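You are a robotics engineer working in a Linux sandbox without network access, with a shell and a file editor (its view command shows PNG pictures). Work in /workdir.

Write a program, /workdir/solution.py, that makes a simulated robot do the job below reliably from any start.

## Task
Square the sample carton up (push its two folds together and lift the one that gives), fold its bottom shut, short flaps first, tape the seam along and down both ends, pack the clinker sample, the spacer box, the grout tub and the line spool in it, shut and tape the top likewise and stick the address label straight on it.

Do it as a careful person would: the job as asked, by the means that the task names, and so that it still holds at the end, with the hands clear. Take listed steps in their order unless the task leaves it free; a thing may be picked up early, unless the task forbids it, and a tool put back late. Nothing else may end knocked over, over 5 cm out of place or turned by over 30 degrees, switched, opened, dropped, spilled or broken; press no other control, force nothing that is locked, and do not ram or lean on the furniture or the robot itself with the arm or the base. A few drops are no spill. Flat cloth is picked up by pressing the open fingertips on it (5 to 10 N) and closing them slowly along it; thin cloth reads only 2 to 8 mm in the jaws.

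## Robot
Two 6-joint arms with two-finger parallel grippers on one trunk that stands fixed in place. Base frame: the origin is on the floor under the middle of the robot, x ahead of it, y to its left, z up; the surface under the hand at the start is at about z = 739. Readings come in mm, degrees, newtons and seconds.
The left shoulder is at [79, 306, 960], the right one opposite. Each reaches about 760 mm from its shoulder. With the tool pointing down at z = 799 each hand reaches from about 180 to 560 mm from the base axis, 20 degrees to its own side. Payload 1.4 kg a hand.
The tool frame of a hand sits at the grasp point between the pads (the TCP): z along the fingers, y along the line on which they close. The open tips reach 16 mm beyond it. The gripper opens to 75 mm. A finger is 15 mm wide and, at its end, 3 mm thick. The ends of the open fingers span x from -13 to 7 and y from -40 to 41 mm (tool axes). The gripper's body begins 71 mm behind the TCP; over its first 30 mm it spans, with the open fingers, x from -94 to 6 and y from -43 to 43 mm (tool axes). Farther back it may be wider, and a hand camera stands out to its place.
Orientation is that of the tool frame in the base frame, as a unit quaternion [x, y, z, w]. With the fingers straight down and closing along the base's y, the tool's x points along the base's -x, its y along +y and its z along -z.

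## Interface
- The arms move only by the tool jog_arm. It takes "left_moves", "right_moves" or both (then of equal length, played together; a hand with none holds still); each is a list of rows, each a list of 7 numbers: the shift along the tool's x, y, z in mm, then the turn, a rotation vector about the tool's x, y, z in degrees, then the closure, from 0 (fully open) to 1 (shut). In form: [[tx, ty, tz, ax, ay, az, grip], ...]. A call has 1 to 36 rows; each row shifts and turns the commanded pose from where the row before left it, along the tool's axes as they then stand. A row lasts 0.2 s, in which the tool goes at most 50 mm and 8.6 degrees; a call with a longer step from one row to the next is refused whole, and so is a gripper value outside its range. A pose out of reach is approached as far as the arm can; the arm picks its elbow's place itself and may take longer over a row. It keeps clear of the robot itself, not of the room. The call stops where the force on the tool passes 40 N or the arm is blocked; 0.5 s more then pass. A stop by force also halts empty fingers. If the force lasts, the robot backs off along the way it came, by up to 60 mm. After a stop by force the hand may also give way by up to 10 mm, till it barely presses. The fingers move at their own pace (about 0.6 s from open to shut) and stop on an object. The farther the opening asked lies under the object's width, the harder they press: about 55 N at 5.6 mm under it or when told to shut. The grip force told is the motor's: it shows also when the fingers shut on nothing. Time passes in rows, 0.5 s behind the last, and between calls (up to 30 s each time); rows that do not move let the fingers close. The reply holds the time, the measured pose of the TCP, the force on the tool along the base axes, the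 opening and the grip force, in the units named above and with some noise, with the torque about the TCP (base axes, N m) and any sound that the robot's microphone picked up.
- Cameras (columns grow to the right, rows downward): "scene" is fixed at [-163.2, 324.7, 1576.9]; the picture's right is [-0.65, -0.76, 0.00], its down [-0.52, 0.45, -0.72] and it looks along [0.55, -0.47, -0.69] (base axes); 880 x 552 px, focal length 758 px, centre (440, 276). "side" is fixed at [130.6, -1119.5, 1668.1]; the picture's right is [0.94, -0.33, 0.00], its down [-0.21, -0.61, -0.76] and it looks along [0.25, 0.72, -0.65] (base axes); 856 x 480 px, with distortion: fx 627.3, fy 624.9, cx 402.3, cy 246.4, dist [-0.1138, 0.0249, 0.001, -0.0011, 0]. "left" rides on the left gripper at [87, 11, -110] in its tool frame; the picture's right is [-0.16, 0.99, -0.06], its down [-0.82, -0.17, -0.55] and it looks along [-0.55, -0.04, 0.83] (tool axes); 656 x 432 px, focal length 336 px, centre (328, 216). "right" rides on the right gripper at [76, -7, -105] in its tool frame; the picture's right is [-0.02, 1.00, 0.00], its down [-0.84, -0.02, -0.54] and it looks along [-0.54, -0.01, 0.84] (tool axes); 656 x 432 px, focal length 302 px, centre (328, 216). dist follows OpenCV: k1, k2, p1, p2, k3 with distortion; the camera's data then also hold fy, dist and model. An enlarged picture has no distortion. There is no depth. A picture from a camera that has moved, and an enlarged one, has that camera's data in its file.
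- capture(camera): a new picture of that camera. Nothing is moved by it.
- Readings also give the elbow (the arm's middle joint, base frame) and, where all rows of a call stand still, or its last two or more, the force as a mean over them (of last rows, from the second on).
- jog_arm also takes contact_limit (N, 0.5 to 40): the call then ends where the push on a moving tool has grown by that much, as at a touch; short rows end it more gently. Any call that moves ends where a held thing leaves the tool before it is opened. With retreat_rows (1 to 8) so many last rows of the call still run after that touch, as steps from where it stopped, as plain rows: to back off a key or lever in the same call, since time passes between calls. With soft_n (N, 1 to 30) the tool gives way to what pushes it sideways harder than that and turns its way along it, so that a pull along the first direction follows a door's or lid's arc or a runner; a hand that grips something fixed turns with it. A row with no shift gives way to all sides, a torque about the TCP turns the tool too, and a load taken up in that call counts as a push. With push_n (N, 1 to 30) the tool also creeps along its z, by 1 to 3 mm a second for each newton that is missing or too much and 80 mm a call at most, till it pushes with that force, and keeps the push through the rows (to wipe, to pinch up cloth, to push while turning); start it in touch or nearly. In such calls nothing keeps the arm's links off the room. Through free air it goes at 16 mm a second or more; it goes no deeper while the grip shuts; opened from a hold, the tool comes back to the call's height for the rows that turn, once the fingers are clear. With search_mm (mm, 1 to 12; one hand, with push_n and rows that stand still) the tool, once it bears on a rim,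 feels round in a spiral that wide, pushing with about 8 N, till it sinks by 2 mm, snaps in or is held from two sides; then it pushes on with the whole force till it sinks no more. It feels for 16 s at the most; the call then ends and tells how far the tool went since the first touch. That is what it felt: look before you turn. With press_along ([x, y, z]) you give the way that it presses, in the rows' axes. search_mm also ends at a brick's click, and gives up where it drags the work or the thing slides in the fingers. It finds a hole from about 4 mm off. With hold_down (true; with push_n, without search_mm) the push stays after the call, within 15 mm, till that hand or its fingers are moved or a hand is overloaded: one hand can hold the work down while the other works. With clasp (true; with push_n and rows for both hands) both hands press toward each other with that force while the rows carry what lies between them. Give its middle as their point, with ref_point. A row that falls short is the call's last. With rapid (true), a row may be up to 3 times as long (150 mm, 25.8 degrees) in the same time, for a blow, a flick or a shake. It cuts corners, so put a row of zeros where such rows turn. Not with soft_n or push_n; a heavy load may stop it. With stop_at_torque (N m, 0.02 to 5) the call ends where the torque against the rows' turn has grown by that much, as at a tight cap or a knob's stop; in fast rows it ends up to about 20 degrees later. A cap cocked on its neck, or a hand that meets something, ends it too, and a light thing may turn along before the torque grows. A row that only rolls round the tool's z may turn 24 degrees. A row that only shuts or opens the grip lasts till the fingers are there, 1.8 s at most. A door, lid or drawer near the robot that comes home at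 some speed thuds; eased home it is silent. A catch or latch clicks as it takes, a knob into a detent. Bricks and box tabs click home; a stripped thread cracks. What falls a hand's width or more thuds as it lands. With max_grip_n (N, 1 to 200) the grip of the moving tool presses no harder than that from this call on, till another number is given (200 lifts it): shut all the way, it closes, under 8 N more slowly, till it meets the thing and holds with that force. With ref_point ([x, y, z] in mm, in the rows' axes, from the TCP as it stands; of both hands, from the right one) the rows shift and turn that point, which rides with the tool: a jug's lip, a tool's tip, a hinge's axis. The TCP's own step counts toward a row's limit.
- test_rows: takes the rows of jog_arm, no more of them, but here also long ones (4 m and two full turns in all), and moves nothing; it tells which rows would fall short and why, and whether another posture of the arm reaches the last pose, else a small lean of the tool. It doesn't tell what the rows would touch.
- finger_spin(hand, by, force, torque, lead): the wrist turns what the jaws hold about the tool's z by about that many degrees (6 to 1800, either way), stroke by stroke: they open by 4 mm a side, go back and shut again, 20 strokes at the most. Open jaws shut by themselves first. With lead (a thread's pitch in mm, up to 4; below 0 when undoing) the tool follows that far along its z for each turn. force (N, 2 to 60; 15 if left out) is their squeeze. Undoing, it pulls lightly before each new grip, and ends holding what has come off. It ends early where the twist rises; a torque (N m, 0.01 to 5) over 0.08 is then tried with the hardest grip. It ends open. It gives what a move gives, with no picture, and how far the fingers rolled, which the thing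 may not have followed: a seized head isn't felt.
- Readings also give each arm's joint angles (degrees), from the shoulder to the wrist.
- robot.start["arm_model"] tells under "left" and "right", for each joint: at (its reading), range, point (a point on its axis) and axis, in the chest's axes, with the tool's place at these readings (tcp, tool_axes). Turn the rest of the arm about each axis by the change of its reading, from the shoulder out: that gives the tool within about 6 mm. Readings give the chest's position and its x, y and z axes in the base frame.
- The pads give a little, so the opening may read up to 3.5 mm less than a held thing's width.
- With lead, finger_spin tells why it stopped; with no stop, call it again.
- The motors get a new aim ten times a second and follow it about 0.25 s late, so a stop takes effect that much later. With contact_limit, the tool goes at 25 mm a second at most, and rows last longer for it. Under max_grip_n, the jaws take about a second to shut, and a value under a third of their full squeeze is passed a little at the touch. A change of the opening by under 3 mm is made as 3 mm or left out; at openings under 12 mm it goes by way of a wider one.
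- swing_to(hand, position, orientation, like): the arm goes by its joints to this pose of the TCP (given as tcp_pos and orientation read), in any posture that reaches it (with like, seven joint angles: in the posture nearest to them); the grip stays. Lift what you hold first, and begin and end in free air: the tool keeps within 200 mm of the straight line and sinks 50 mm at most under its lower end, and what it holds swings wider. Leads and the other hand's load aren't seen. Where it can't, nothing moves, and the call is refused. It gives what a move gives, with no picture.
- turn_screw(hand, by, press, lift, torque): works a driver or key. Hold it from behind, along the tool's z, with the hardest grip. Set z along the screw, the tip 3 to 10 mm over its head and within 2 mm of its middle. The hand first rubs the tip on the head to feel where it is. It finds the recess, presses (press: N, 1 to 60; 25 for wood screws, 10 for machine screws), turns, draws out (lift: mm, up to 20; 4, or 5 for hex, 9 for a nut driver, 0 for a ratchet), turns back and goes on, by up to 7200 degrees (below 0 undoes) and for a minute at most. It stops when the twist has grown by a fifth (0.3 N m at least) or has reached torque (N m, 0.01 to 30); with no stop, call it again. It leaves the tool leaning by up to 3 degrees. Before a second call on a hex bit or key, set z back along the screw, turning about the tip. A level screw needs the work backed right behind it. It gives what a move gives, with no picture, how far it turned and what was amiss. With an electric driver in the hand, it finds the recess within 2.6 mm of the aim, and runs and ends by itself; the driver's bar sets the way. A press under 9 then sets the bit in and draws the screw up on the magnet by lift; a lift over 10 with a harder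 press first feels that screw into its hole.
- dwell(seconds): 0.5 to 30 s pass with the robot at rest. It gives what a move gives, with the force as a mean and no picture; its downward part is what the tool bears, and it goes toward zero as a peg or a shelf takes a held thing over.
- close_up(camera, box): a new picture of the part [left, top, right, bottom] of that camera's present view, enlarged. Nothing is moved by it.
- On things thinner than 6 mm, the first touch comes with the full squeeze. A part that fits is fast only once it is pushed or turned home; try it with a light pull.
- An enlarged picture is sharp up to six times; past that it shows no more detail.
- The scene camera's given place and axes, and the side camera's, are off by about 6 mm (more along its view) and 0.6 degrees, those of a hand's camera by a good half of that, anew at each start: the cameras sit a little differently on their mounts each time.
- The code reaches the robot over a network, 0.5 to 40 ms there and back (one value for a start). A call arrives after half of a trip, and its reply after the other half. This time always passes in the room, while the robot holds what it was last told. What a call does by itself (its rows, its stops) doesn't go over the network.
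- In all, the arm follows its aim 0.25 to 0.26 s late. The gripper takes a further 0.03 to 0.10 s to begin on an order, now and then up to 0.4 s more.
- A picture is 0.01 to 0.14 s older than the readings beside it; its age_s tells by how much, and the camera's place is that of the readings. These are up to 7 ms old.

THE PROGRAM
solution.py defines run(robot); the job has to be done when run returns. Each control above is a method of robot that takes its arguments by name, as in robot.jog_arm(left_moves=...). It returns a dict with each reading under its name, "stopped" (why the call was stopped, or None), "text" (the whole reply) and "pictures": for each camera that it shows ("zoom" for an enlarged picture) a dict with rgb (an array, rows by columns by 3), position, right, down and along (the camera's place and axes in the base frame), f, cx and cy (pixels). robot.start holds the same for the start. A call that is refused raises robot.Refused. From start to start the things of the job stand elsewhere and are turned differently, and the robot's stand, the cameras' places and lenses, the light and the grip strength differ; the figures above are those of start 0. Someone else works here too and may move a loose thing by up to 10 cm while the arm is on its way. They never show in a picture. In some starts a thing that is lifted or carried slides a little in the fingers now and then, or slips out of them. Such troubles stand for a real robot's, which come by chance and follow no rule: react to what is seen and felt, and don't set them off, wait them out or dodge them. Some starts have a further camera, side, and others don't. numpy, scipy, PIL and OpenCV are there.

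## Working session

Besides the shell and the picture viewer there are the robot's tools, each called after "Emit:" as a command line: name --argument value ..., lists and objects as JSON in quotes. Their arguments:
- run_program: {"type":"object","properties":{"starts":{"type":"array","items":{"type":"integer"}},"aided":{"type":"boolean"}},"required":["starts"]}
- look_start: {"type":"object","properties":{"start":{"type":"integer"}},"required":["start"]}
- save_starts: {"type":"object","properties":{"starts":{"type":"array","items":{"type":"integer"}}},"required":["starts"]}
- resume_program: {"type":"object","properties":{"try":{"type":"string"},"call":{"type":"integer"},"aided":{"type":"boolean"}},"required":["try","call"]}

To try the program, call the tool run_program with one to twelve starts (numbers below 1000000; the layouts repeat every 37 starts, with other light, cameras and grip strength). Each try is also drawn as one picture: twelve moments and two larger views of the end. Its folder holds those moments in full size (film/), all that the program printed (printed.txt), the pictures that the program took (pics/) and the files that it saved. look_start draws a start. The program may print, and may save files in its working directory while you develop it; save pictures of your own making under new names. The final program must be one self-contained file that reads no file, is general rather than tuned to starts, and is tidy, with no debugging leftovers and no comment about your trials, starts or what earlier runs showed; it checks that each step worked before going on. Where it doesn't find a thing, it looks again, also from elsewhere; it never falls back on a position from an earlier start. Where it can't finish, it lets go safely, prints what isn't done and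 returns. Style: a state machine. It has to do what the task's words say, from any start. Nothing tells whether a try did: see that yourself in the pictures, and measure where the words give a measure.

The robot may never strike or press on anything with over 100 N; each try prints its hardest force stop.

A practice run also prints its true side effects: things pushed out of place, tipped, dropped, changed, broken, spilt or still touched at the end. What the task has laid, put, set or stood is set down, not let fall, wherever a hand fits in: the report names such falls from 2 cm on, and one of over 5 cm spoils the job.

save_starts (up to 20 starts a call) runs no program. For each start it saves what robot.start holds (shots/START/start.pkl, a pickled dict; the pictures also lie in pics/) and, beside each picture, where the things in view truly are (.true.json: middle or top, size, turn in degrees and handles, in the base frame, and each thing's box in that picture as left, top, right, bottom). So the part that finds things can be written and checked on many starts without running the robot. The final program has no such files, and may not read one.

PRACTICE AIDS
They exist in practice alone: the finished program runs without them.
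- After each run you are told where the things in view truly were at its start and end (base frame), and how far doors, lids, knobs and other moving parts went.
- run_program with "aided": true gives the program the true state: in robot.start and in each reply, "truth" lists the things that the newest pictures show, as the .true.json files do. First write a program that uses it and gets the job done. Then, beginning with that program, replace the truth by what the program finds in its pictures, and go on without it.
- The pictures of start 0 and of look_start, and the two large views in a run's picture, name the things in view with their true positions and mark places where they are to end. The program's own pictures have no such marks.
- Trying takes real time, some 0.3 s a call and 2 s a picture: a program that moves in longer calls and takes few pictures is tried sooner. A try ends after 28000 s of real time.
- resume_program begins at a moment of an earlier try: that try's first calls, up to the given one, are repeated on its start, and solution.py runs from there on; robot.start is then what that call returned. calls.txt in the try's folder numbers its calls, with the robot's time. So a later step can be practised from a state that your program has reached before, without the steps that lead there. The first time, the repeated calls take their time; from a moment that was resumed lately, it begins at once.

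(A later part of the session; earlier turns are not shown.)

```bash
cd /workdir && sed -n '/^def route/,$p' src/b_arm.py; grep -E "<(take|grip) R" runs/087_start1/trace.txt | awk '$1>500 && $1<800' | sed 's/<genexpr><//; s/ d(.*|/ |/' | cut -c1-85 | grep -B1 -A1 grip | head -12; grep -E "find tape|slip" runs/087_start1/log.txt | head -12 | cut -c1-90; grep -E "find spacer|track" runs/087_start7/log.txt | tail -14 | cut -c1-75 | uniq -f1 | head -12
```

```text
def route(chain, start, goal, clearance, margin):
    """Postures of a free way between two postures, by up to two stations; None where none is found."""
    lever = vec(7, 7, 6, 4, 3, 2)
    ends = clearance(np.array([start, goal])) - 2

    def length(a, b):
        return np.linalg.norm((a - b) * lever, axis=-1)

    def leg(a, b):
        return np.linspace(a, b, int(length(a, b) / 20) + 2)[1:]

    def free(postures):
        near = [room + margin / 200 * length(postures, end) for room, end in zip(ends, (start, goal))]
        return clearance(postures) >= np.minimum(margin, np.minimum(*near))

    if free(leg(start, goal)).all():
        return leg(start, goal)
    random = np.random.default_rng(0)
    low, high = chain.range[:, 0] + 5, chain.range[:, 1] - 5
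    low[2] = 28
    for count in (150, 700):
        stations = start + np.clip(random.uniform(-0.5, 1.5, (count, 1)), 0, 1) * (goal - start)
        stations += (random.normal(0, 20, (count, 6)) - vec(0, 12, 0, 0, 0, 0)) * random.uniform(0.2, 1.5, (count, 1))
        stations = np.clip(stations, low, high)
        stations = stations[free(stations)]
        first = [s for s in stations if free(leg(start, s)).all()]
        last = [s for s in stations if free(leg(s, goal)).all()]
        pairs = sorted(itertools.product(first, last), key=lambda p: length(start, p[0]) + length(*p) + length(p[1], goal))
        for a, b in pairs[:60] + pairs[60::max(1, len(pairs) // 400)]:
            if free(leg(a, b)).all():
                return np.vstack([leg(start, a), leg(a, b), leg(b, goal)])
    return None
559 take R(-195 -332 -123)e(0 1 -4)f(0 1 0)w39.1 | (-41 70 47 63 77 99)(-41 70 48 62 
565 grip R(-195 -332 -122)e(-1 1 -3)f(1 -2 0)w21.8 | (-42 70 47 63 77 99)(-41 70 47 6
567 take R(-186 -338 -58)e(7 -4 -9)f(1 0 0)w0.0 | (-41 66 42 71 75 100)(-41 64 37 75 
--
677 take R(-186 -342 -117)e(-1 0 2)f(-1 0 1)w38.6 | (-42 65 56 54 78 96)(-42 66 56 54
683 grip R(-185 -340 -120)e(0 1 -1)f(-1 0 4)w22.3 | (-41 66 55 55 78 96)(-42 66 55 54
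685 take R(-173 -349 -30)e(10 -7 18)f(0 1 -1)w0.0 | (-42 59 49 64 74 96)(-41 59 47 65
  150 find tape gun (596 -396 0) q0.55 err (2 3 -1)
  176 find tape gun (613 -474 0) q0.55 err (2 4 0)
  328 find tape gun (614 -474 0) q0.57 err (3 4 0)
  354 find tape gun (554 -505 40) q0.55 err (1 3 -1)
  552 find tape gun (553 -506 40) q0.61 err (1 2 -1)
  577 find tape gun (550 -504 44) q0.63 err (0 3 0)
  674 find tape gun (550 -505 44) q0.67 err (0 3 0)
  695 find tape gun (559 -525 42) q0.66 err (0 4 0)
  796 find tape gun (558 -524 42) q0.50 err (-1 4 0)
  slip tape gun (-1 0 3 0 3 0) q0.57 true centre (-36 -10 29)(-130 -27 35)
  1676 find tape gun (562 -530 40) q0.66 err (1 2 0)
  1682 find tape gun (562 -531 40) q0.64 err (1 1 -1)
  1414 track (440 -250 26) W91 (0 -2 -1 -2) q0.50 | true d(0 0 -2)(0 0 0) W
  1423 find spacer box (346 19 1) q0.60 err (1 0 1)
  1451 find spacer box (346 22 1) q0.61 err (0 1 1)
  1475 track (440 -250 26) W91 (-1 -2 -1 -3) q0.49 | true d(0 0 -2)(0 0 0) 
  1484 find spacer box (360 -49 1) q0.48 err (1 0 0)
  1497 find spacer box (360 -50 1) q0.57 err (1 -1 0)
  1527 find spacer box (345 21 0) q0.63 err (1 0 -1)
  1551 track (440 -251 26) W91 (-1 -2 -1 -2) q0.49 | true d(0 0 -2)(0 0 0) 
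  1560 find spacer box (345 22 1) q0.58 err (1 0 0)
  1584 find spacer box (347 20 0) q0.60 err (0 0 0)
  1608 track (440 -251 26) W91 (-1 -2 -1 -2) q0.49 | true d(0 0 -2)(0 0 1) 
  1617 find spacer box (347 20 0) q0.59 err (0 0 0)
```

```bash
cd /workdir && ls && wc -l src/*.py
```

```text
__pycache__
exp
old
pics
runs
shots
solution.py
src
start0
tmp
tools
   132 src/a_base.py
   204 src/b_arm.py
    63 src/c_view.py
   291 src/d_rig.py
   135 src/e_calib.py
   156 src/f_find.py
    99 src/g_things.py
   180 src/h_poses.py
   205 src/i_scene.py
   179 src/j_porter.py
   129 src/j_squaring.py
   601 src/k_job.py
  2374 total
```

```bash
cd /workdir && cat src/k_job.py
```

```text
# ---------------------------------------------------------------- the job

WORK_PLACES = ((470, -225, 32), (485, -200, 34), (445, -250, 28))
HAND_OVER = vec(340, 20)
SLOTS = {"grout tub": (-12, -74), "line spool": (40, 72), "clinker sample": (-26, 22), "spacer box": (38, -8)}
STEPS = ("find the things", "square the carton up", "shut and tape the bottom", *(f"pack the {name}" for name in SLOTS),
         "shut and tape the top", "stick the label on", "put the tape gun back")


def swept(frame, xs, ys):
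    """Balls that cover a rectangle on the bench."""
    x, y = (np.linspace(low + 20, high - 20, int(high - low) // 30) for low, high in (xs, ys))
    return carried(frame, np.array([(*point, 20, 20) for point in itertools.product(x, y)]))


def work_space(place):
    """The part of the bench that the carton and the hands need at a work place."""
    return np.vstack([swept(placed(*place), (-115, 120), (-150, 150)), swept(placed(*place), (-85, 0), (-230, -150)),
                      swept(placed(*place), (-40, 40), (140, 200))])


class Job:
    """The state machine: each state is a method that does and checks one step and returns the next state."""

    def __init__(self, robot):
        self.rig = Rig(robot)
        self.left, self.right = self.rig.hands
        self.scene = Scene(self.rig)
        self.porter = Porter(self.rig, self.scene)
        self.work_place = self.gun_home = self.squaring = self.fork = self.twist = None
        self.to_do, self.rivals, self.pushes = list(STEPS), [], itertools.cycle(PUSHES)
        self.visits, self.lean_limit = collections.Counter(), 0

    def run(self):
        state = self.survey
        while self.to_do and self.count(self.recover) < 7 and self.count(state) < 30:
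            self.visits[self.to_do[0], state] += 1
            try:
                state = state()
            except Trouble as trouble:
                print(f"Trouble in trying to {self.to_do[0]}: {trouble}")
                state = self.recover
        for move in (self.let_go, *(functools.partial(hand.travel, REST[hand.side]) for hand in self.rig.hands)):
            with contextlib.suppress(Trouble):
                move()
        print("Not done: " + "; ".join(self.to_do) if self.to_do else "The carton is packed, taped and labelled.")

    def count(self, state):
        """How often a state has been entered for the present step."""
        return self.visits[self.to_do[0], state]

    def step_done(self):
        del self.to_do[0]
        return self.decide

    def decide(self):
        """Choose the state that suits the carton and the next step."""
        carton, step = self.scene.carton, self.to_do[0]
        if step == "square the carton up":
            return self.clear if carton.corner < 72 else self.step_done()
        if carton.lying:
            return self.stand
        if step.startswith(("shut", "pack")) and self.astray():
            return self.realign
        if step.startswith("pack") and not carton.sealed:
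            return self.tip_over
        if self.leaning_flaps():
            return self.spread
        if step == "shut and tape the bottom":
            return self.ready_gun
        if step == "stick the label on":
            return self.stick_label if len(self.left.load) else self.peel_label
        return {"shut and tape the top": self.fold_short, "put the tape gun back": self.tidy}.get(step, self.pack)

    def recover(self):
        """Free the hands and see how things stand."""
        self.let_go()
        if self.to_do[0] == "find the things":
            return self.survey
        carton = self.inspect(shift=14, turn=6, corner=8 * (not self.scene.carton.sealed), flaps=3, rivals=self.rivals)
        self.rivals = []
        if carton.corner < 8:
            self.scene.note(CARTON, carton.place)
            self.find_flat_carton()
        if self.to_do[0].startswith("shut") and not carton.lying:
            self.scene.read_flaps()
        return self.decide

    # ---- shared moves

    def let_go(self):
        for hand in self.rig.hands[::-1]:
            hand.back_off()
        if self.porter.under_way:
            self.porter.break_off()

    def astray(self):
        miss = self.scene.carton.place - self.work_place
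        return max(norm(miss[:2]) / 14, abs(miss[2]) / 3) > 1 + 0.2 * self.count(self.realign)

    def leaning_flaps(self):
        """The long flaps that lean in so that a short one would catch on them."""
        flaps = self.scene.carton.flaps
        return [k for k in (FRONT, BACK) if flaps[:2].min() < 10 and flaps[k] > self.lean_limit]

    def watch(self, hand):
        """Stand by, looking at the carton."""
        post = self.scene.viewpoint(hand, self.scene.carton.frame[:3, 3], *((420, 50) if hand is self.right else (540, 0)))
        hand.travel(post, None if len(hand.load) else 75)

    def inspect(self, **doubts):
        for hand in self.rig.hands:
            self.watch(hand)
        self.right.move(self.right.aim)
        return self.follow(**doubts)

    def follow(self, **doubts):
        if not self.scene.track(**doubts):
            raise Trouble("the carton is not as expected")
        return self.scene.carton

    def find_flat_carton(self):
        for hand in self.rig.hands:
            self.watch(hand)
        return self.scene.locate(CARTON, self.right)

    def park(self, name, keep_out):
        """Bring an item to the free place nearest to where both hands reach."""
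        spots = sorted(itertools.product(range(240, 600, 15), range(-160, 440, 15)), key=lambda spot: norm(spot - HAND_OVER))
        places = ((*spot, yaw) for spot in spots for yaw in KINDS[name].yaws[::3])
        goals = list(itertools.islice(self.porter.free_places(name, places, keep_out), 0, 24, 3))
        if not goals:
            raise Trouble(f"there is no room to set the {name} aside")
        hand = self.porter.bring(name, self.rig.hands, Site(goals))
        self.scene.locate(name, hand)
        hand.travel(REST[hand.side])

    def shift_gun(self, places):
        goals = list(itertools.islice(places, 30))
        if not goals:
            raise Trouble("there is no room for the tape gun")
        self.scene.locate(GUN, self.porter.bring(GUN, [self.right], Site(goals)))

    # ---- states

    def survey(self):
        views = self.scene.survey()
        for name in KINDS:
            self.scene.find(name, views)
        for name in (CARTON, GUN, FEEDER, *LOADS):
            if name not in self.rig.things:
                self.scene.locate(name, self.right if name in (CARTON, GUN) else self.left)
        self.scene.review((CARTON, GUN, *LOADS))
        self.gun_home = self.scene.places[GUN]

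        def merit(place):
            space = work_space(place)
            footing = apply(inverse(self.scene.edge) @ placed(*place), (-84, END, 0))[0]
            crowd = sum(block_clearance(space, self.rig.things[name]) < 0 for name in (*LOADS, GUN))
            return min(footing + 10, block_clearance(space, self.rig.things[FEEDER]), 20) - 3 * crowd

        self.work_place = max(WORK_PLACES, key=merit)
        return self.step_done()

    def in_the_way(self, space):
        return [name for name in (*LOADS, GUN) if name in self.rig.things and block_clearance(space, self.rig.things[name]) < 5]

    def plan_squaring(self):
        """The plan for the nearest place at which the carton can be opened with the fewest things set aside."""
        here, going = self.scene.carton.place, self.in_the_way(work_space(self.work_place))
        loose = [block for name in (*LOADS, GUN) if name not in going for block in self.rig.things[name]]
        places = sorted(itertools.product(range(425, 540, 20), range(-320, -40, 20), (here[2], *range(-20, 31, 10))),
                        key=lambda place: norm((place - here) * (1, 1, 2)))
        places, draws = [place for place in places if norm((place - here) * (1, 1, 2)) > 14], self.count(self.draw)

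        def plans():
            for place in [here] * int(here[0] > 405) + places:
                footing = apply(inverse(self.scene.edge) @ placed(*place), [(-50, 110, 0), (-50, -270, 0)])[:, 0].min()
                plan = Squaring(self.rig, place, loose) if footing > (0 if place is here else 12) else None
                if plan and (plan.margin > max(2 - 2 * draws, -3) if place is here else plan.margin > 2 and plan.allows_drawing(here)):
                    yield plan

        return choose(itertools.islice(plans(), 15), lambda plan: -len(set(self.in_the_way(plan.space)) - set(going)),
                      "square the carton up", enough=-draws)

    def clear(self):
        """Set aside what lies where the hands or the carton have to go."""
        self.squaring = self.plan_squaring()
        keep_out = np.vstack([work_space(self.work_place), self.squaring.space])
        crowd = sorted(self.in_the_way(keep_out), key=lambda name: -self.scene.places[name][1])
        if not crowd:
            return self.square if self.squaring.place is self.scene.carton.place else self.draw
        if crowd[0] == GUN:
            shifts = itertools.product(range(-150, 61, 15), range(-150, 1, 15), range(-30, 31, 15))
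            self.shift_gun(self.porter.free_places(GUN, self.scene.places[GUN] + sorted(shifts, key=norm), keep_out))
        else:
            self.park(crowd[0], keep_out)
        return self.clear

    def arrive(self, legs):
        """Bring hands (hand: legs) over the flat carton; tell whether it and the things round it still lie as they did."""
        for hand, way in legs.items():
            hand.travel(way["reach"][0], 0)
        moved = self.scene.carton.corner < 8 and self.scene.review((CARTON, GUN, *LOADS))
        if moved:
            self.find_flat_carton()
        return not moved

    def draw(self):
        """Draw the flat carton to the place where it is to be opened."""
        goal, legs = self.squaring.place, self.squaring.drawing(self.scene.carton.place)
        if not legs or self.scene.carton.corner > 20:
            raise Trouble("there is no room to draw the carton")
        if not self.arrive(legs):
            return self.clear
        for hand, way in legs.items():
            hand.move(*way["reach"][1:], step=10)
        self.rig.move({hand: way["draw"] for hand, way in legs.items()}, step=9, hold=2)
        probe(self, 'drawn ' + ''.join(I((h.tool - h.aim.tool)[:3, 3]) for h in legs))
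        self.rig.move({hand: way["leave"] for hand, way in legs.items()}, step=10)
        self.scene.note(CARTON, goal)
        self.find_flat_carton()
        print('  goal', I(goal))
        return self.clear

    def square(self):
        """Push the two folds together, lift the one that gives and lead it so far over that it springs back square."""
        plan, start, misses = self.squaring, self.scene.carton.corner, []
        if not self.arrive({hand: plan.legs(hand) for hand in self.rig.hands}):
            return self.clear
        for hand in self.rig.hands:
            _, near, on_bench = plan.legs(hand)["reach"]
            hand.move(near, step=15)
            hand.settle()
            hand.move(on_bench.tool, on_bench, step=5, hold=2)
            misses.append((hand.tool - on_bench.tool)[:3, 3] @ plan.folds[:3, :3])
        higher, harder = next(self.pushes) if start < 8 else (0, 0.6)
        offsets = [vec(misses[0][0], 0, miss[2] + up) for miss, up in zip(misses, (0, higher))]
        left, right = (plan.legs(hand, offset, harder, start) for hand, offset in zip(self.rig.hands, offsets))
        self.rivals = [plan.carton(corner) for corner in range(2, 93, 15)]
        self.left.move(*left["aim"], step=5)
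        self.left.settle()
        self.right.move(*right["aim"], step=5)
        height = right["creep"][-1].tool[2, 3]
        for _ in range(4):
            right = plan.legs(self.right, offsets[1], harder, start)
            self.right.move(*right["creep"], step=5, hold=1)
            error = self.right.tool[2, 3] - height
            print('  creep %.1f' % error)
            if abs(error) < 0.7:
                break
            offsets[1] -= 0.8 * error * Z
        for stop, push in zip(left["open"], right["open"]):
            self.rig.move({self.left: [stop], self.right: [push]}, step=6)
            excess = norm(apply(self.left.tool - self.right.tool, TIP)) - norm(apply(stop.tool - push.tool, TIP))
            seen_push(self, excess)
            if excess < -30:
                raise Trouble("a fingertip slid off its fold")
        probe(self, 'span %.1f' % excess)
        if excess > 5:
            self.rig.move({self.left: left["undo"], self.right: right["undo"]}, step=8)
            raise Trouble("neither fold gave")
        self.rig.move({self.left: left["rise"], self.right: right["rise"]}, step=9)
        self.scene.note_carton(plan.carton(90))
        self.left.move(*left["leave"], step=10)
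        self.left.travel(REST["left"])
        self.right.move(*right["over"], step=9, hold=20)
        probe(self, 'over')
        self.right.move(*right["leave"], step=9)
        if self.inspect(shift=10, turn=3, corner=8).corner < 72:
            raise Trouble("the carton did not open")
        self.rivals = []
        return self.step_done()

    def stand(self):
        """Pinch the upper flap of the lying carton and roll the carton upright at the work place."""
        carton, space = self.scene.carton, work_space(self.work_place)
        self.scene.review(LOADS)
        for name in set(self.in_the_way(space)) - {GUN}:
            self.park(name, space)
        upright = Carton(*self.work_place, False, carton.sealed, carton.corner)
        self.rivals = [carton, upright]
        options = {self.right: ((20, 30, 40, 50), (0, 8, 16, 24), (0, 20, -20, 35, -35), (0, 40, -30), (0, 180)),
                   self.left: ((20, 30, 40), (0,), (45, 55), (55,), (0,))}
        ways = ((hand, raising(carton, upright, y, aside, roll, droop, lean))
                for hand in options for droop, lean, aside, y, roll in itertools.product(*options[hand]))

        def score(way):
            hand, path = way
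            margin = hand.margin(path[:2], self.rig.obstacles("backdrop"), 75)
            return margin if margin < -3 else min(margin, hand.margin(path[2:], self.rig.obstacles("backdrop", CARTON), 50))

        hand, path = choose(ways, score, "stand the carton up", enough=10)
        hand.other.travel(REST[hand.other.side])
        hand.travel(path[0], 75)
        hand.move(path[1], step=10)
        hand.settle()
        hand.grip(0, 10, hold=5)
        probe(self, 'light')
        hand.move(*path[2:5], step=10)
        self.pinch(hand)
        hand.move(*path[5:-1], step=15, hold=2)
        hand.grip(50, hold=2)
        self.scene.note_carton(upright)
        hand.move(path[-1], step=12)
        self.inspect(shift=12, turn=5, corner=0 if carton.sealed else 10, flaps=4)
        self.rivals = []
        return self.decide

    def realign(self):
        """Clasp the upright carton by its end walls and slide it back to the work place."""
        carton = self.scene.carton
        goal = carton.moved(self.work_place)
        try:
            legs = {hand: hand.choose((sliding(hand, carton.frame, goal.frame, lean, 1.2 if carton.sealed else 0.4)
                                       for lean in (65, 80, 50, 35, 20)), "slide the carton", 75) for hand in self.rig.hands}
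        except Trouble:
            if carton.flaps[2:].max() < 22:
                return self.spread
            raise
        for hand, way in legs.items():
            hand.reach(way["reach"], 75)
        for leg in ("slide", "leave"):
            self.rig.move({hand: way[leg] for hand, way in legs.items()}, step=9, turn=4, hold=2)
        self.scene.note_carton(goal)
        self.inspect(shift=10, turn=4)
        return self.decide

    def pinch(self, hand):
        hand.grip(0, hold=3)
        if not 1.2 < hand.width < 6:
            raise Trouble(f"the {hand.side} hand did not get the flap")

    def bend(self, targets):
        self.left.move(*targets, step=8, turn=5, hold=2)
        if not 1.2 < self.left.width < 8 or gap(self.left.tool, self.left.aim.tool)[0] > 20:
            raise Trouble("the flap does not follow the left hand")

    def unpinch(self, legs):
        self.left.jaws = 24
        self.left.move(*legs["open"], hold=2)
        self.left.leave(legs["leave"], 10)

    def gun_room(self, place):
        return self.porter.pick_up(self.right, GUN, WORKING_GRIP, place)[2]

    def ready_gun(self):
        """Turn the gun on the bench, if need be, so that the hand can take it the right way round."""
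        here = self.scene.places[GUN]
        if self.gun_room(here) > 8:
            return self.fold_short
        shifts = itertools.product(range(-150, 61, 30), range(-150, 91, 30), range(0, 131, 10))
        places = self.porter.free_places(GUN, here + sorted(shifts, key=norm), work_space(self.work_place))
        self.shift_gun(place for place in places if self.gun_room(place) > 14 and self.gun_room(place - 6 * Z) > 14)
        return self.ready_gun

    def spread(self):
        """Bend a long flap a little outward; a carton that is astray is first drawn to its place by that flap."""
        carton = self.scene.carton
        goal = carton.moved(self.work_place) if self.astray() or not carton.sealed else carton
        grips = ((self.right, 0, 0), (self.right, 20, 0), (self.left, 60, 20), (self.left, 55, 40), (self.right, 55, -80))
        ways = ((hand, k, spreading(hand, carton.frame, goal.frame, 1 if k == BACK else -1, carton.flaps[k], y, pointing(-90, aside, roll)))
                for k in self.leaning_flaps() or (FRONT, BACK) for hand, aside, y in grips for roll in (0, 180))
        blocks = self.rig.obstacles("backdrop", CARTON)

        def score(way):
            hand, _, legs = way
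            return min(hand.margin(whole(legs), blocks, 50), hand.margin(legs["reach"], carton.blocks()[:2], 50))

        hand, k, legs = choose(ways, score, "bend a long flap outward", 10)
        self.watch(hand.other)
        hand.reach(legs["reach"], 50)
        self.pinch(hand)
        hand.move(*legs["draw"], *legs["bend"], step=9, turn=4, hold=2)
        probe(self, 'bent')
        hand.grip(40, hold=2)
        hand.leave(legs["leave"])
        self.scene.note_carton(goal)
        self.scene.expect({k: -5})
        self.inspect(shift=10, turn=4, corner=0 if carton.sealed else 4, flaps=4)
        return self.decide

    def fold_short(self):
        """Fold a short flap that still stands, so far down that it stays low."""
        hand, carton = self.right, self.scene.carton
        if carton.flaps[:2].min() > 58:
            return self.hold_shut if carton.flaps.min() > 72 else self.fold_long
        k = int(carton.flaps[1] <= 58)
        legs = hand.choose((short_fold(hand, carton.frame, 1 - 2 * k, carton.flaps[k], pitch) for pitch in (15, 20, 10, 30, 40)),
                           "fold a short flap", 40)
        self.watch(self.left)
        hand.reach(legs["reach"], 50)
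        self.pinch(hand)
        hand.move(*legs["fold"], step=8, turn=5)
        for (*_, hand.jaws), aim in zip(UNPINCHING, legs["open"]):
            hand.move(aim, step=12, turn=7)
        hand.move(*legs["press"], step=8, hold=10)
        probe(self, 'pressed')
        hand.move(*legs["leave"], step=12)
        self.scene.expect({k: 70})
        if self.inspect(shift=10, turn=4, corner=4, flaps=3, unknown=[k]).flaps[k] < 10:
            self.lean_limit = -4
        return self.decide

    def fold_long(self):
        """Fold the long flaps with the left hand while the right one keeps down what is shut."""
        left, right = self.rig.hands
        carton = self.scene.carton
        back, front = (left.choose((long_fold(left, carton.frame, way, carton.flaps[k], pitch) for pitch in (72, 78, 84, 90)),
                                   "fold a long flap", 40) for way, k in ((1, BACK), (-1, FRONT)))
        iron = right.choose((ironing(right, carton.frame, lean) for lean in (14, 20, 26, 32)), "keep the short flaps down")
        keep = right.choose((keeping(right, carton.frame, lean) for lean in (0, 4, 8, 12, 16, 24)), "keep the long flaps down", 45)
        left.reach(back["reach"], 40)
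        self.pinch(left)
        right.travel(iron["reach"][0], 0)
        if carton.flaps[2:].max() < 22:
            right.move(*iron["reach"][1:], step=12, hold=2)
            probe(self, 'iron')
            self.bend(back["begin"])
            right.move(*iron["leave"], step=20)
        self.bend(back["fold"])
        right.move(*keep["reach"], step=12)
        probe(self, 'back')
        self.unpinch(back)
        right.move(*keep["back"], step=8)
        self.scene.expect({LEFT: 90, RIGHT: 90, BACK: 90})
        left.reach(front["reach"], 40)
        self.pinch(left)
        self.bend(front["begin"])
        self.bend(front["fold"])
        probe(self, 'front')
        right.move(*keep["lift"], step=10)
        right.jaws = 45
        right.move(*keep["spread"], step=8, hold=1)
        right.settle()
        right.move(*keep["both"], step=8, hold=1)
        probe(self, 'both')
        self.unpinch(front)
        probe(self, 'out')
        right.move(*keep["shut"], step=8, hold=1)
        probe(self, 'shut')
        self.scene.expect({FRONT: 90})
        return self.hold_shut

    def hold_shut(self):
        """Take both long flaps over with the left hand, so that the right one is free for the gun."""
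        left, right = self.rig.hands
        box = self.follow(shift=10, corner=2).frame
        self.fork = left.choose((forking(left, box, pitch) for pitch in (45, 52, 60)), "hold the long flaps", 49, [right.aim])
        left.reach(self.fork["reach"], 49)
        for aim in self.fork["press"]:
            left.move(aim, step=10)
        right.leave([right.aim.tool, shifted(right.aim.tool, 15 * Z)])
        self.watch(right)
        if self.follow(unknown=(FRONT, BACK)).flaps.min() < 72:
            raise Trouble("the long flaps are not shut")
        self.scene.expect({FRONT: 90, BACK: 90})
        return self.tape

    def tape(self):
        """Tape the seam from the right wall to the left one; halfway the left hand makes room and holds a corner."""
        left, right = self.rig.hands
        gun = self.porter.approach(GUN, lambda: self.porter.plan(GUN, [right], Site([self.scene.places[GUN]]), [WORKING_GRIP]))
        self.porter.take(gun)
        right.travel(taping(right, self.scene.carton.frame, gun.grip)["reach"][0], step=25)
        right.settle()
        box, grip = self.follow().frame, self.porter.true_grip(gun)
        legs = taping(right, box, grip)
        holds = (pressing(left, box, (62, y), pointing(yaw, pitch, roll), 16)
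                 for y, pitch, yaw, roll in itertools.product((80, 95), (68, 75, 60), (-122, -115, -129), (-70, -50)))
        hold = left.choose(holds, "hold the carton for taping", 0, [aim for leg in list(legs)[3:] for aim in legs[leg]])
        right.move(*legs["reach"], step=15)
        right.settle()
        right.move(*legs["stick"], step=8, hold=5)
        probe(self, 'stick')
        if "rip" not in right.move(*legs["begin"], step=6, turn=4):
            raise Trouble("the tape did not take")
        left.leave(self.fork["leave"])
        left.reach(hold["reach"], 0)
        for aim in hold["press"]:
            left.move(aim, step=10)
        right.move(*legs["along"], step=7, turn=4)
        self.tape_end(box, grip)
        right.move(*legs["leave"], step=15)
        left.leave(hold["leave"])
        left.travel(REST["left"])
        self.porter.put(gun)
        self.inspect()
        if not all(self.scene.tape_shows()):
            raise Trouble("the tape does not lie along the seam and down both ends")
        return self.step_done()

    def tape_end(self, box, grip):
        """Roll over the left edge and down the wall, pulling harder where the gun stays behind, and cut the tape."""
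        hand, roller, drag = self.right, apply(inverse(grip), ROLLER + 29 * Z), 0.4
        for leg, way in (("edge", box[:3, 1]), ("end", -Z)):
            hand.move(*taping(hand, box, grip, drag)[leg], step=5, turn=4, hold=1)
            for _ in range(3):
                distance, force = hand.lag(roller, way)
                probe(self, '%s lag %.0f' % (leg, distance))
                if distance < 4:
                    break
                drag = min(drag + force, 8)
                hand.move(taping(hand, box, grip, drag)[leg][-1], step=7, turn=4, hold=1)
        for aim in taping(hand, box, grip, drag)["cut"]:
            heard = hand.move(aim, step=8, turn=3, hold=1)
            probe(self, 'cut')
            if "snap" in heard:
                break

    def tip_over(self):
        """Clasp the carton by its end walls and roll it onto its back."""
        carton, legs = self.scene.carton, {}
        leans = sorted(itertools.product((35, 50, 65, 80), (0, 10, 20, 30, 42)), key=lambda lean: lean[1] - lean[0])
        for hand in self.rig.hands:
            legs[hand] = hand.choose((tipping(hand, carton.frame, 34, *lean) for lean in leans), "tip the carton over", 75)
            hand.reach(legs[hand]["reach"], 75)
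        lying = Carton(*apply(carton.frame, (6, 22, 0))[:2], carton.place[2], True, True, carton.corner)
        self.rivals = [carton, lying]
        for leg in ("clasp", "roll", "leave"):
            self.rig.move({hand: way[leg] for hand, way in legs.items()}, step=9, turn=6, hold=2)
            probe(self, leg)
        self.scene.note_carton(lying)
        self.inspect(shift=12, turn=5, flaps=3)
        return self.stand

    def pack(self):
        """Put the next item into its place in the carton, by way of the middle of the bench if it is out of reach."""
        name, carton = self.to_do[0].removeprefix("pack the "), self.scene.carton
        slot = carton.frame[:3, :2] @ SLOTS[name]
        site = Site([carton.place + slot + 90 * Z], 8.0, (200 * Z - slot / 3, 120 * Z, 48 * Z), -10.0, 6.0)
        if self.porter.plan(name, self.rig.hands[::-1], site).margin < 1:
            self.park(name, work_space(carton.place))
        self.porter.bring(name, self.rig.hands[::-1], site)
        self.scene.track()
        return self.step_done()

    def peel_label(self):
        """Peel the label off the feeder, held so that it can be laid along the seam."""
        left, box = self.left, self.scene.carton.frame
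        self.scene.look(left, vec(*self.scene.places[FEEDER][:2], 75), 280)
        self.scene.locate(FEEDER, left)
        twists = [rot(roll * Z) @ rot(aside * Y) for aside in (0, -20, 20, -40, 40) for roll in (-90, 90)]
        ways = ((peeling(left, self.scene.places[FEEDER], pitch, twist), twist) for twist in twists for pitch in (72, 80, 64, 56))

        def score(way):
            return min(left.margin(whole(way[0]), self.rig.obstacles("backdrop", FEEDER), 26),
                       left.margin(whole(laying(left, box, 64, way[1])), self.rig.obstacles("backdrop", CARTON), 0))

        legs, self.twist = choose(ways, score, "take the label", 10)
        left.reach(legs["reach"], 26)
        left.grip(0, hold=3)
        left.carry(string_of_balls(30 * Z, 110 * Z, 35, 3))
        left.move(*legs["peel"], step=6)
        return self.stick_label

    def stick_label(self):
        """Lay the label beside the seam, hold it down while the left hand draws out, and dab it on."""
        left, right = self.rig.hands
        box = self.scene.carton.frame
        left.travel(laying(left, box, 64, self.twist)["reach"][0], step=20)
        left.carry()
        left.settle()
        self.scene.views = self.scene.glance(box[:3, 3], 260)
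        held = self.scene.label_place(box @ HELD_LABEL, (5, 5, 5, 5, 2, 4))
        spot = box @ placed(*LABEL, -held[2]) @ pose(-held[0] * X)
        lay = left.choose((laying(left, spot, pitch, self.twist) for pitch in (64, 58, 70)), "lay the label")
        left.move(*lay["reach"], *lay["lay"], step=6)
        left.settle()
        probe(self, 'laid', True)
        axes = choose((pointing(yaw, pitch, roll) for pitch in (20, 35) for yaw in (50, 0, 90) for roll in (50, 0, -50)),
                      lambda axes: right.margin(whole(pressing(right, box, LABEL, axes, 0)), self.rig.obstacles("backdrop", CARTON), 0),
                      "press the label")
        press = pressing(right, box, (LABEL[0], -20), axes, 12)
        right.reach(press["reach"], 0)
        right.move(*press["press"], step=8)
        left.jaws = 15
        left.move(*lay["open"], hold=3)
        left.leave(lay["leave"], 7)
        self.watch(left)
        right.move(*press["leave"], step=12)
        for y in range(-50, 51, 20):
            right.move(*whole(pressing(right, box, (LABEL[0], y), axes, 6)), step=14)
        box = self.inspect().frame
        if not self.scene.label_shows():
            raise Trouble("the label is not on the carton")
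        skew = self.scene.label_place(box @ pose((*LABEL, TOP + 1)), (8, 8, 0, 0, 0, 4))[2]
        if abs(skew) > 8:
            print(f"The label lies {abs(skew):.0f} degrees askew.")
        return self.step_done()

    def tidy(self):
        """Put the gun back where it lay."""
        miss = self.scene.places[GUN] - self.gun_home
        if norm(miss[:2]) < 25 and abs(wrap(miss[2])) < 12:
            return self.step_done()
        shifts = itertools.product(range(-20, 21, 10), range(-20, 21, 10), (0, -8, 8))
        self.shift_gun(iter(self.gun_home + sorted(shifts, key=norm)))
        return self.tidy
```

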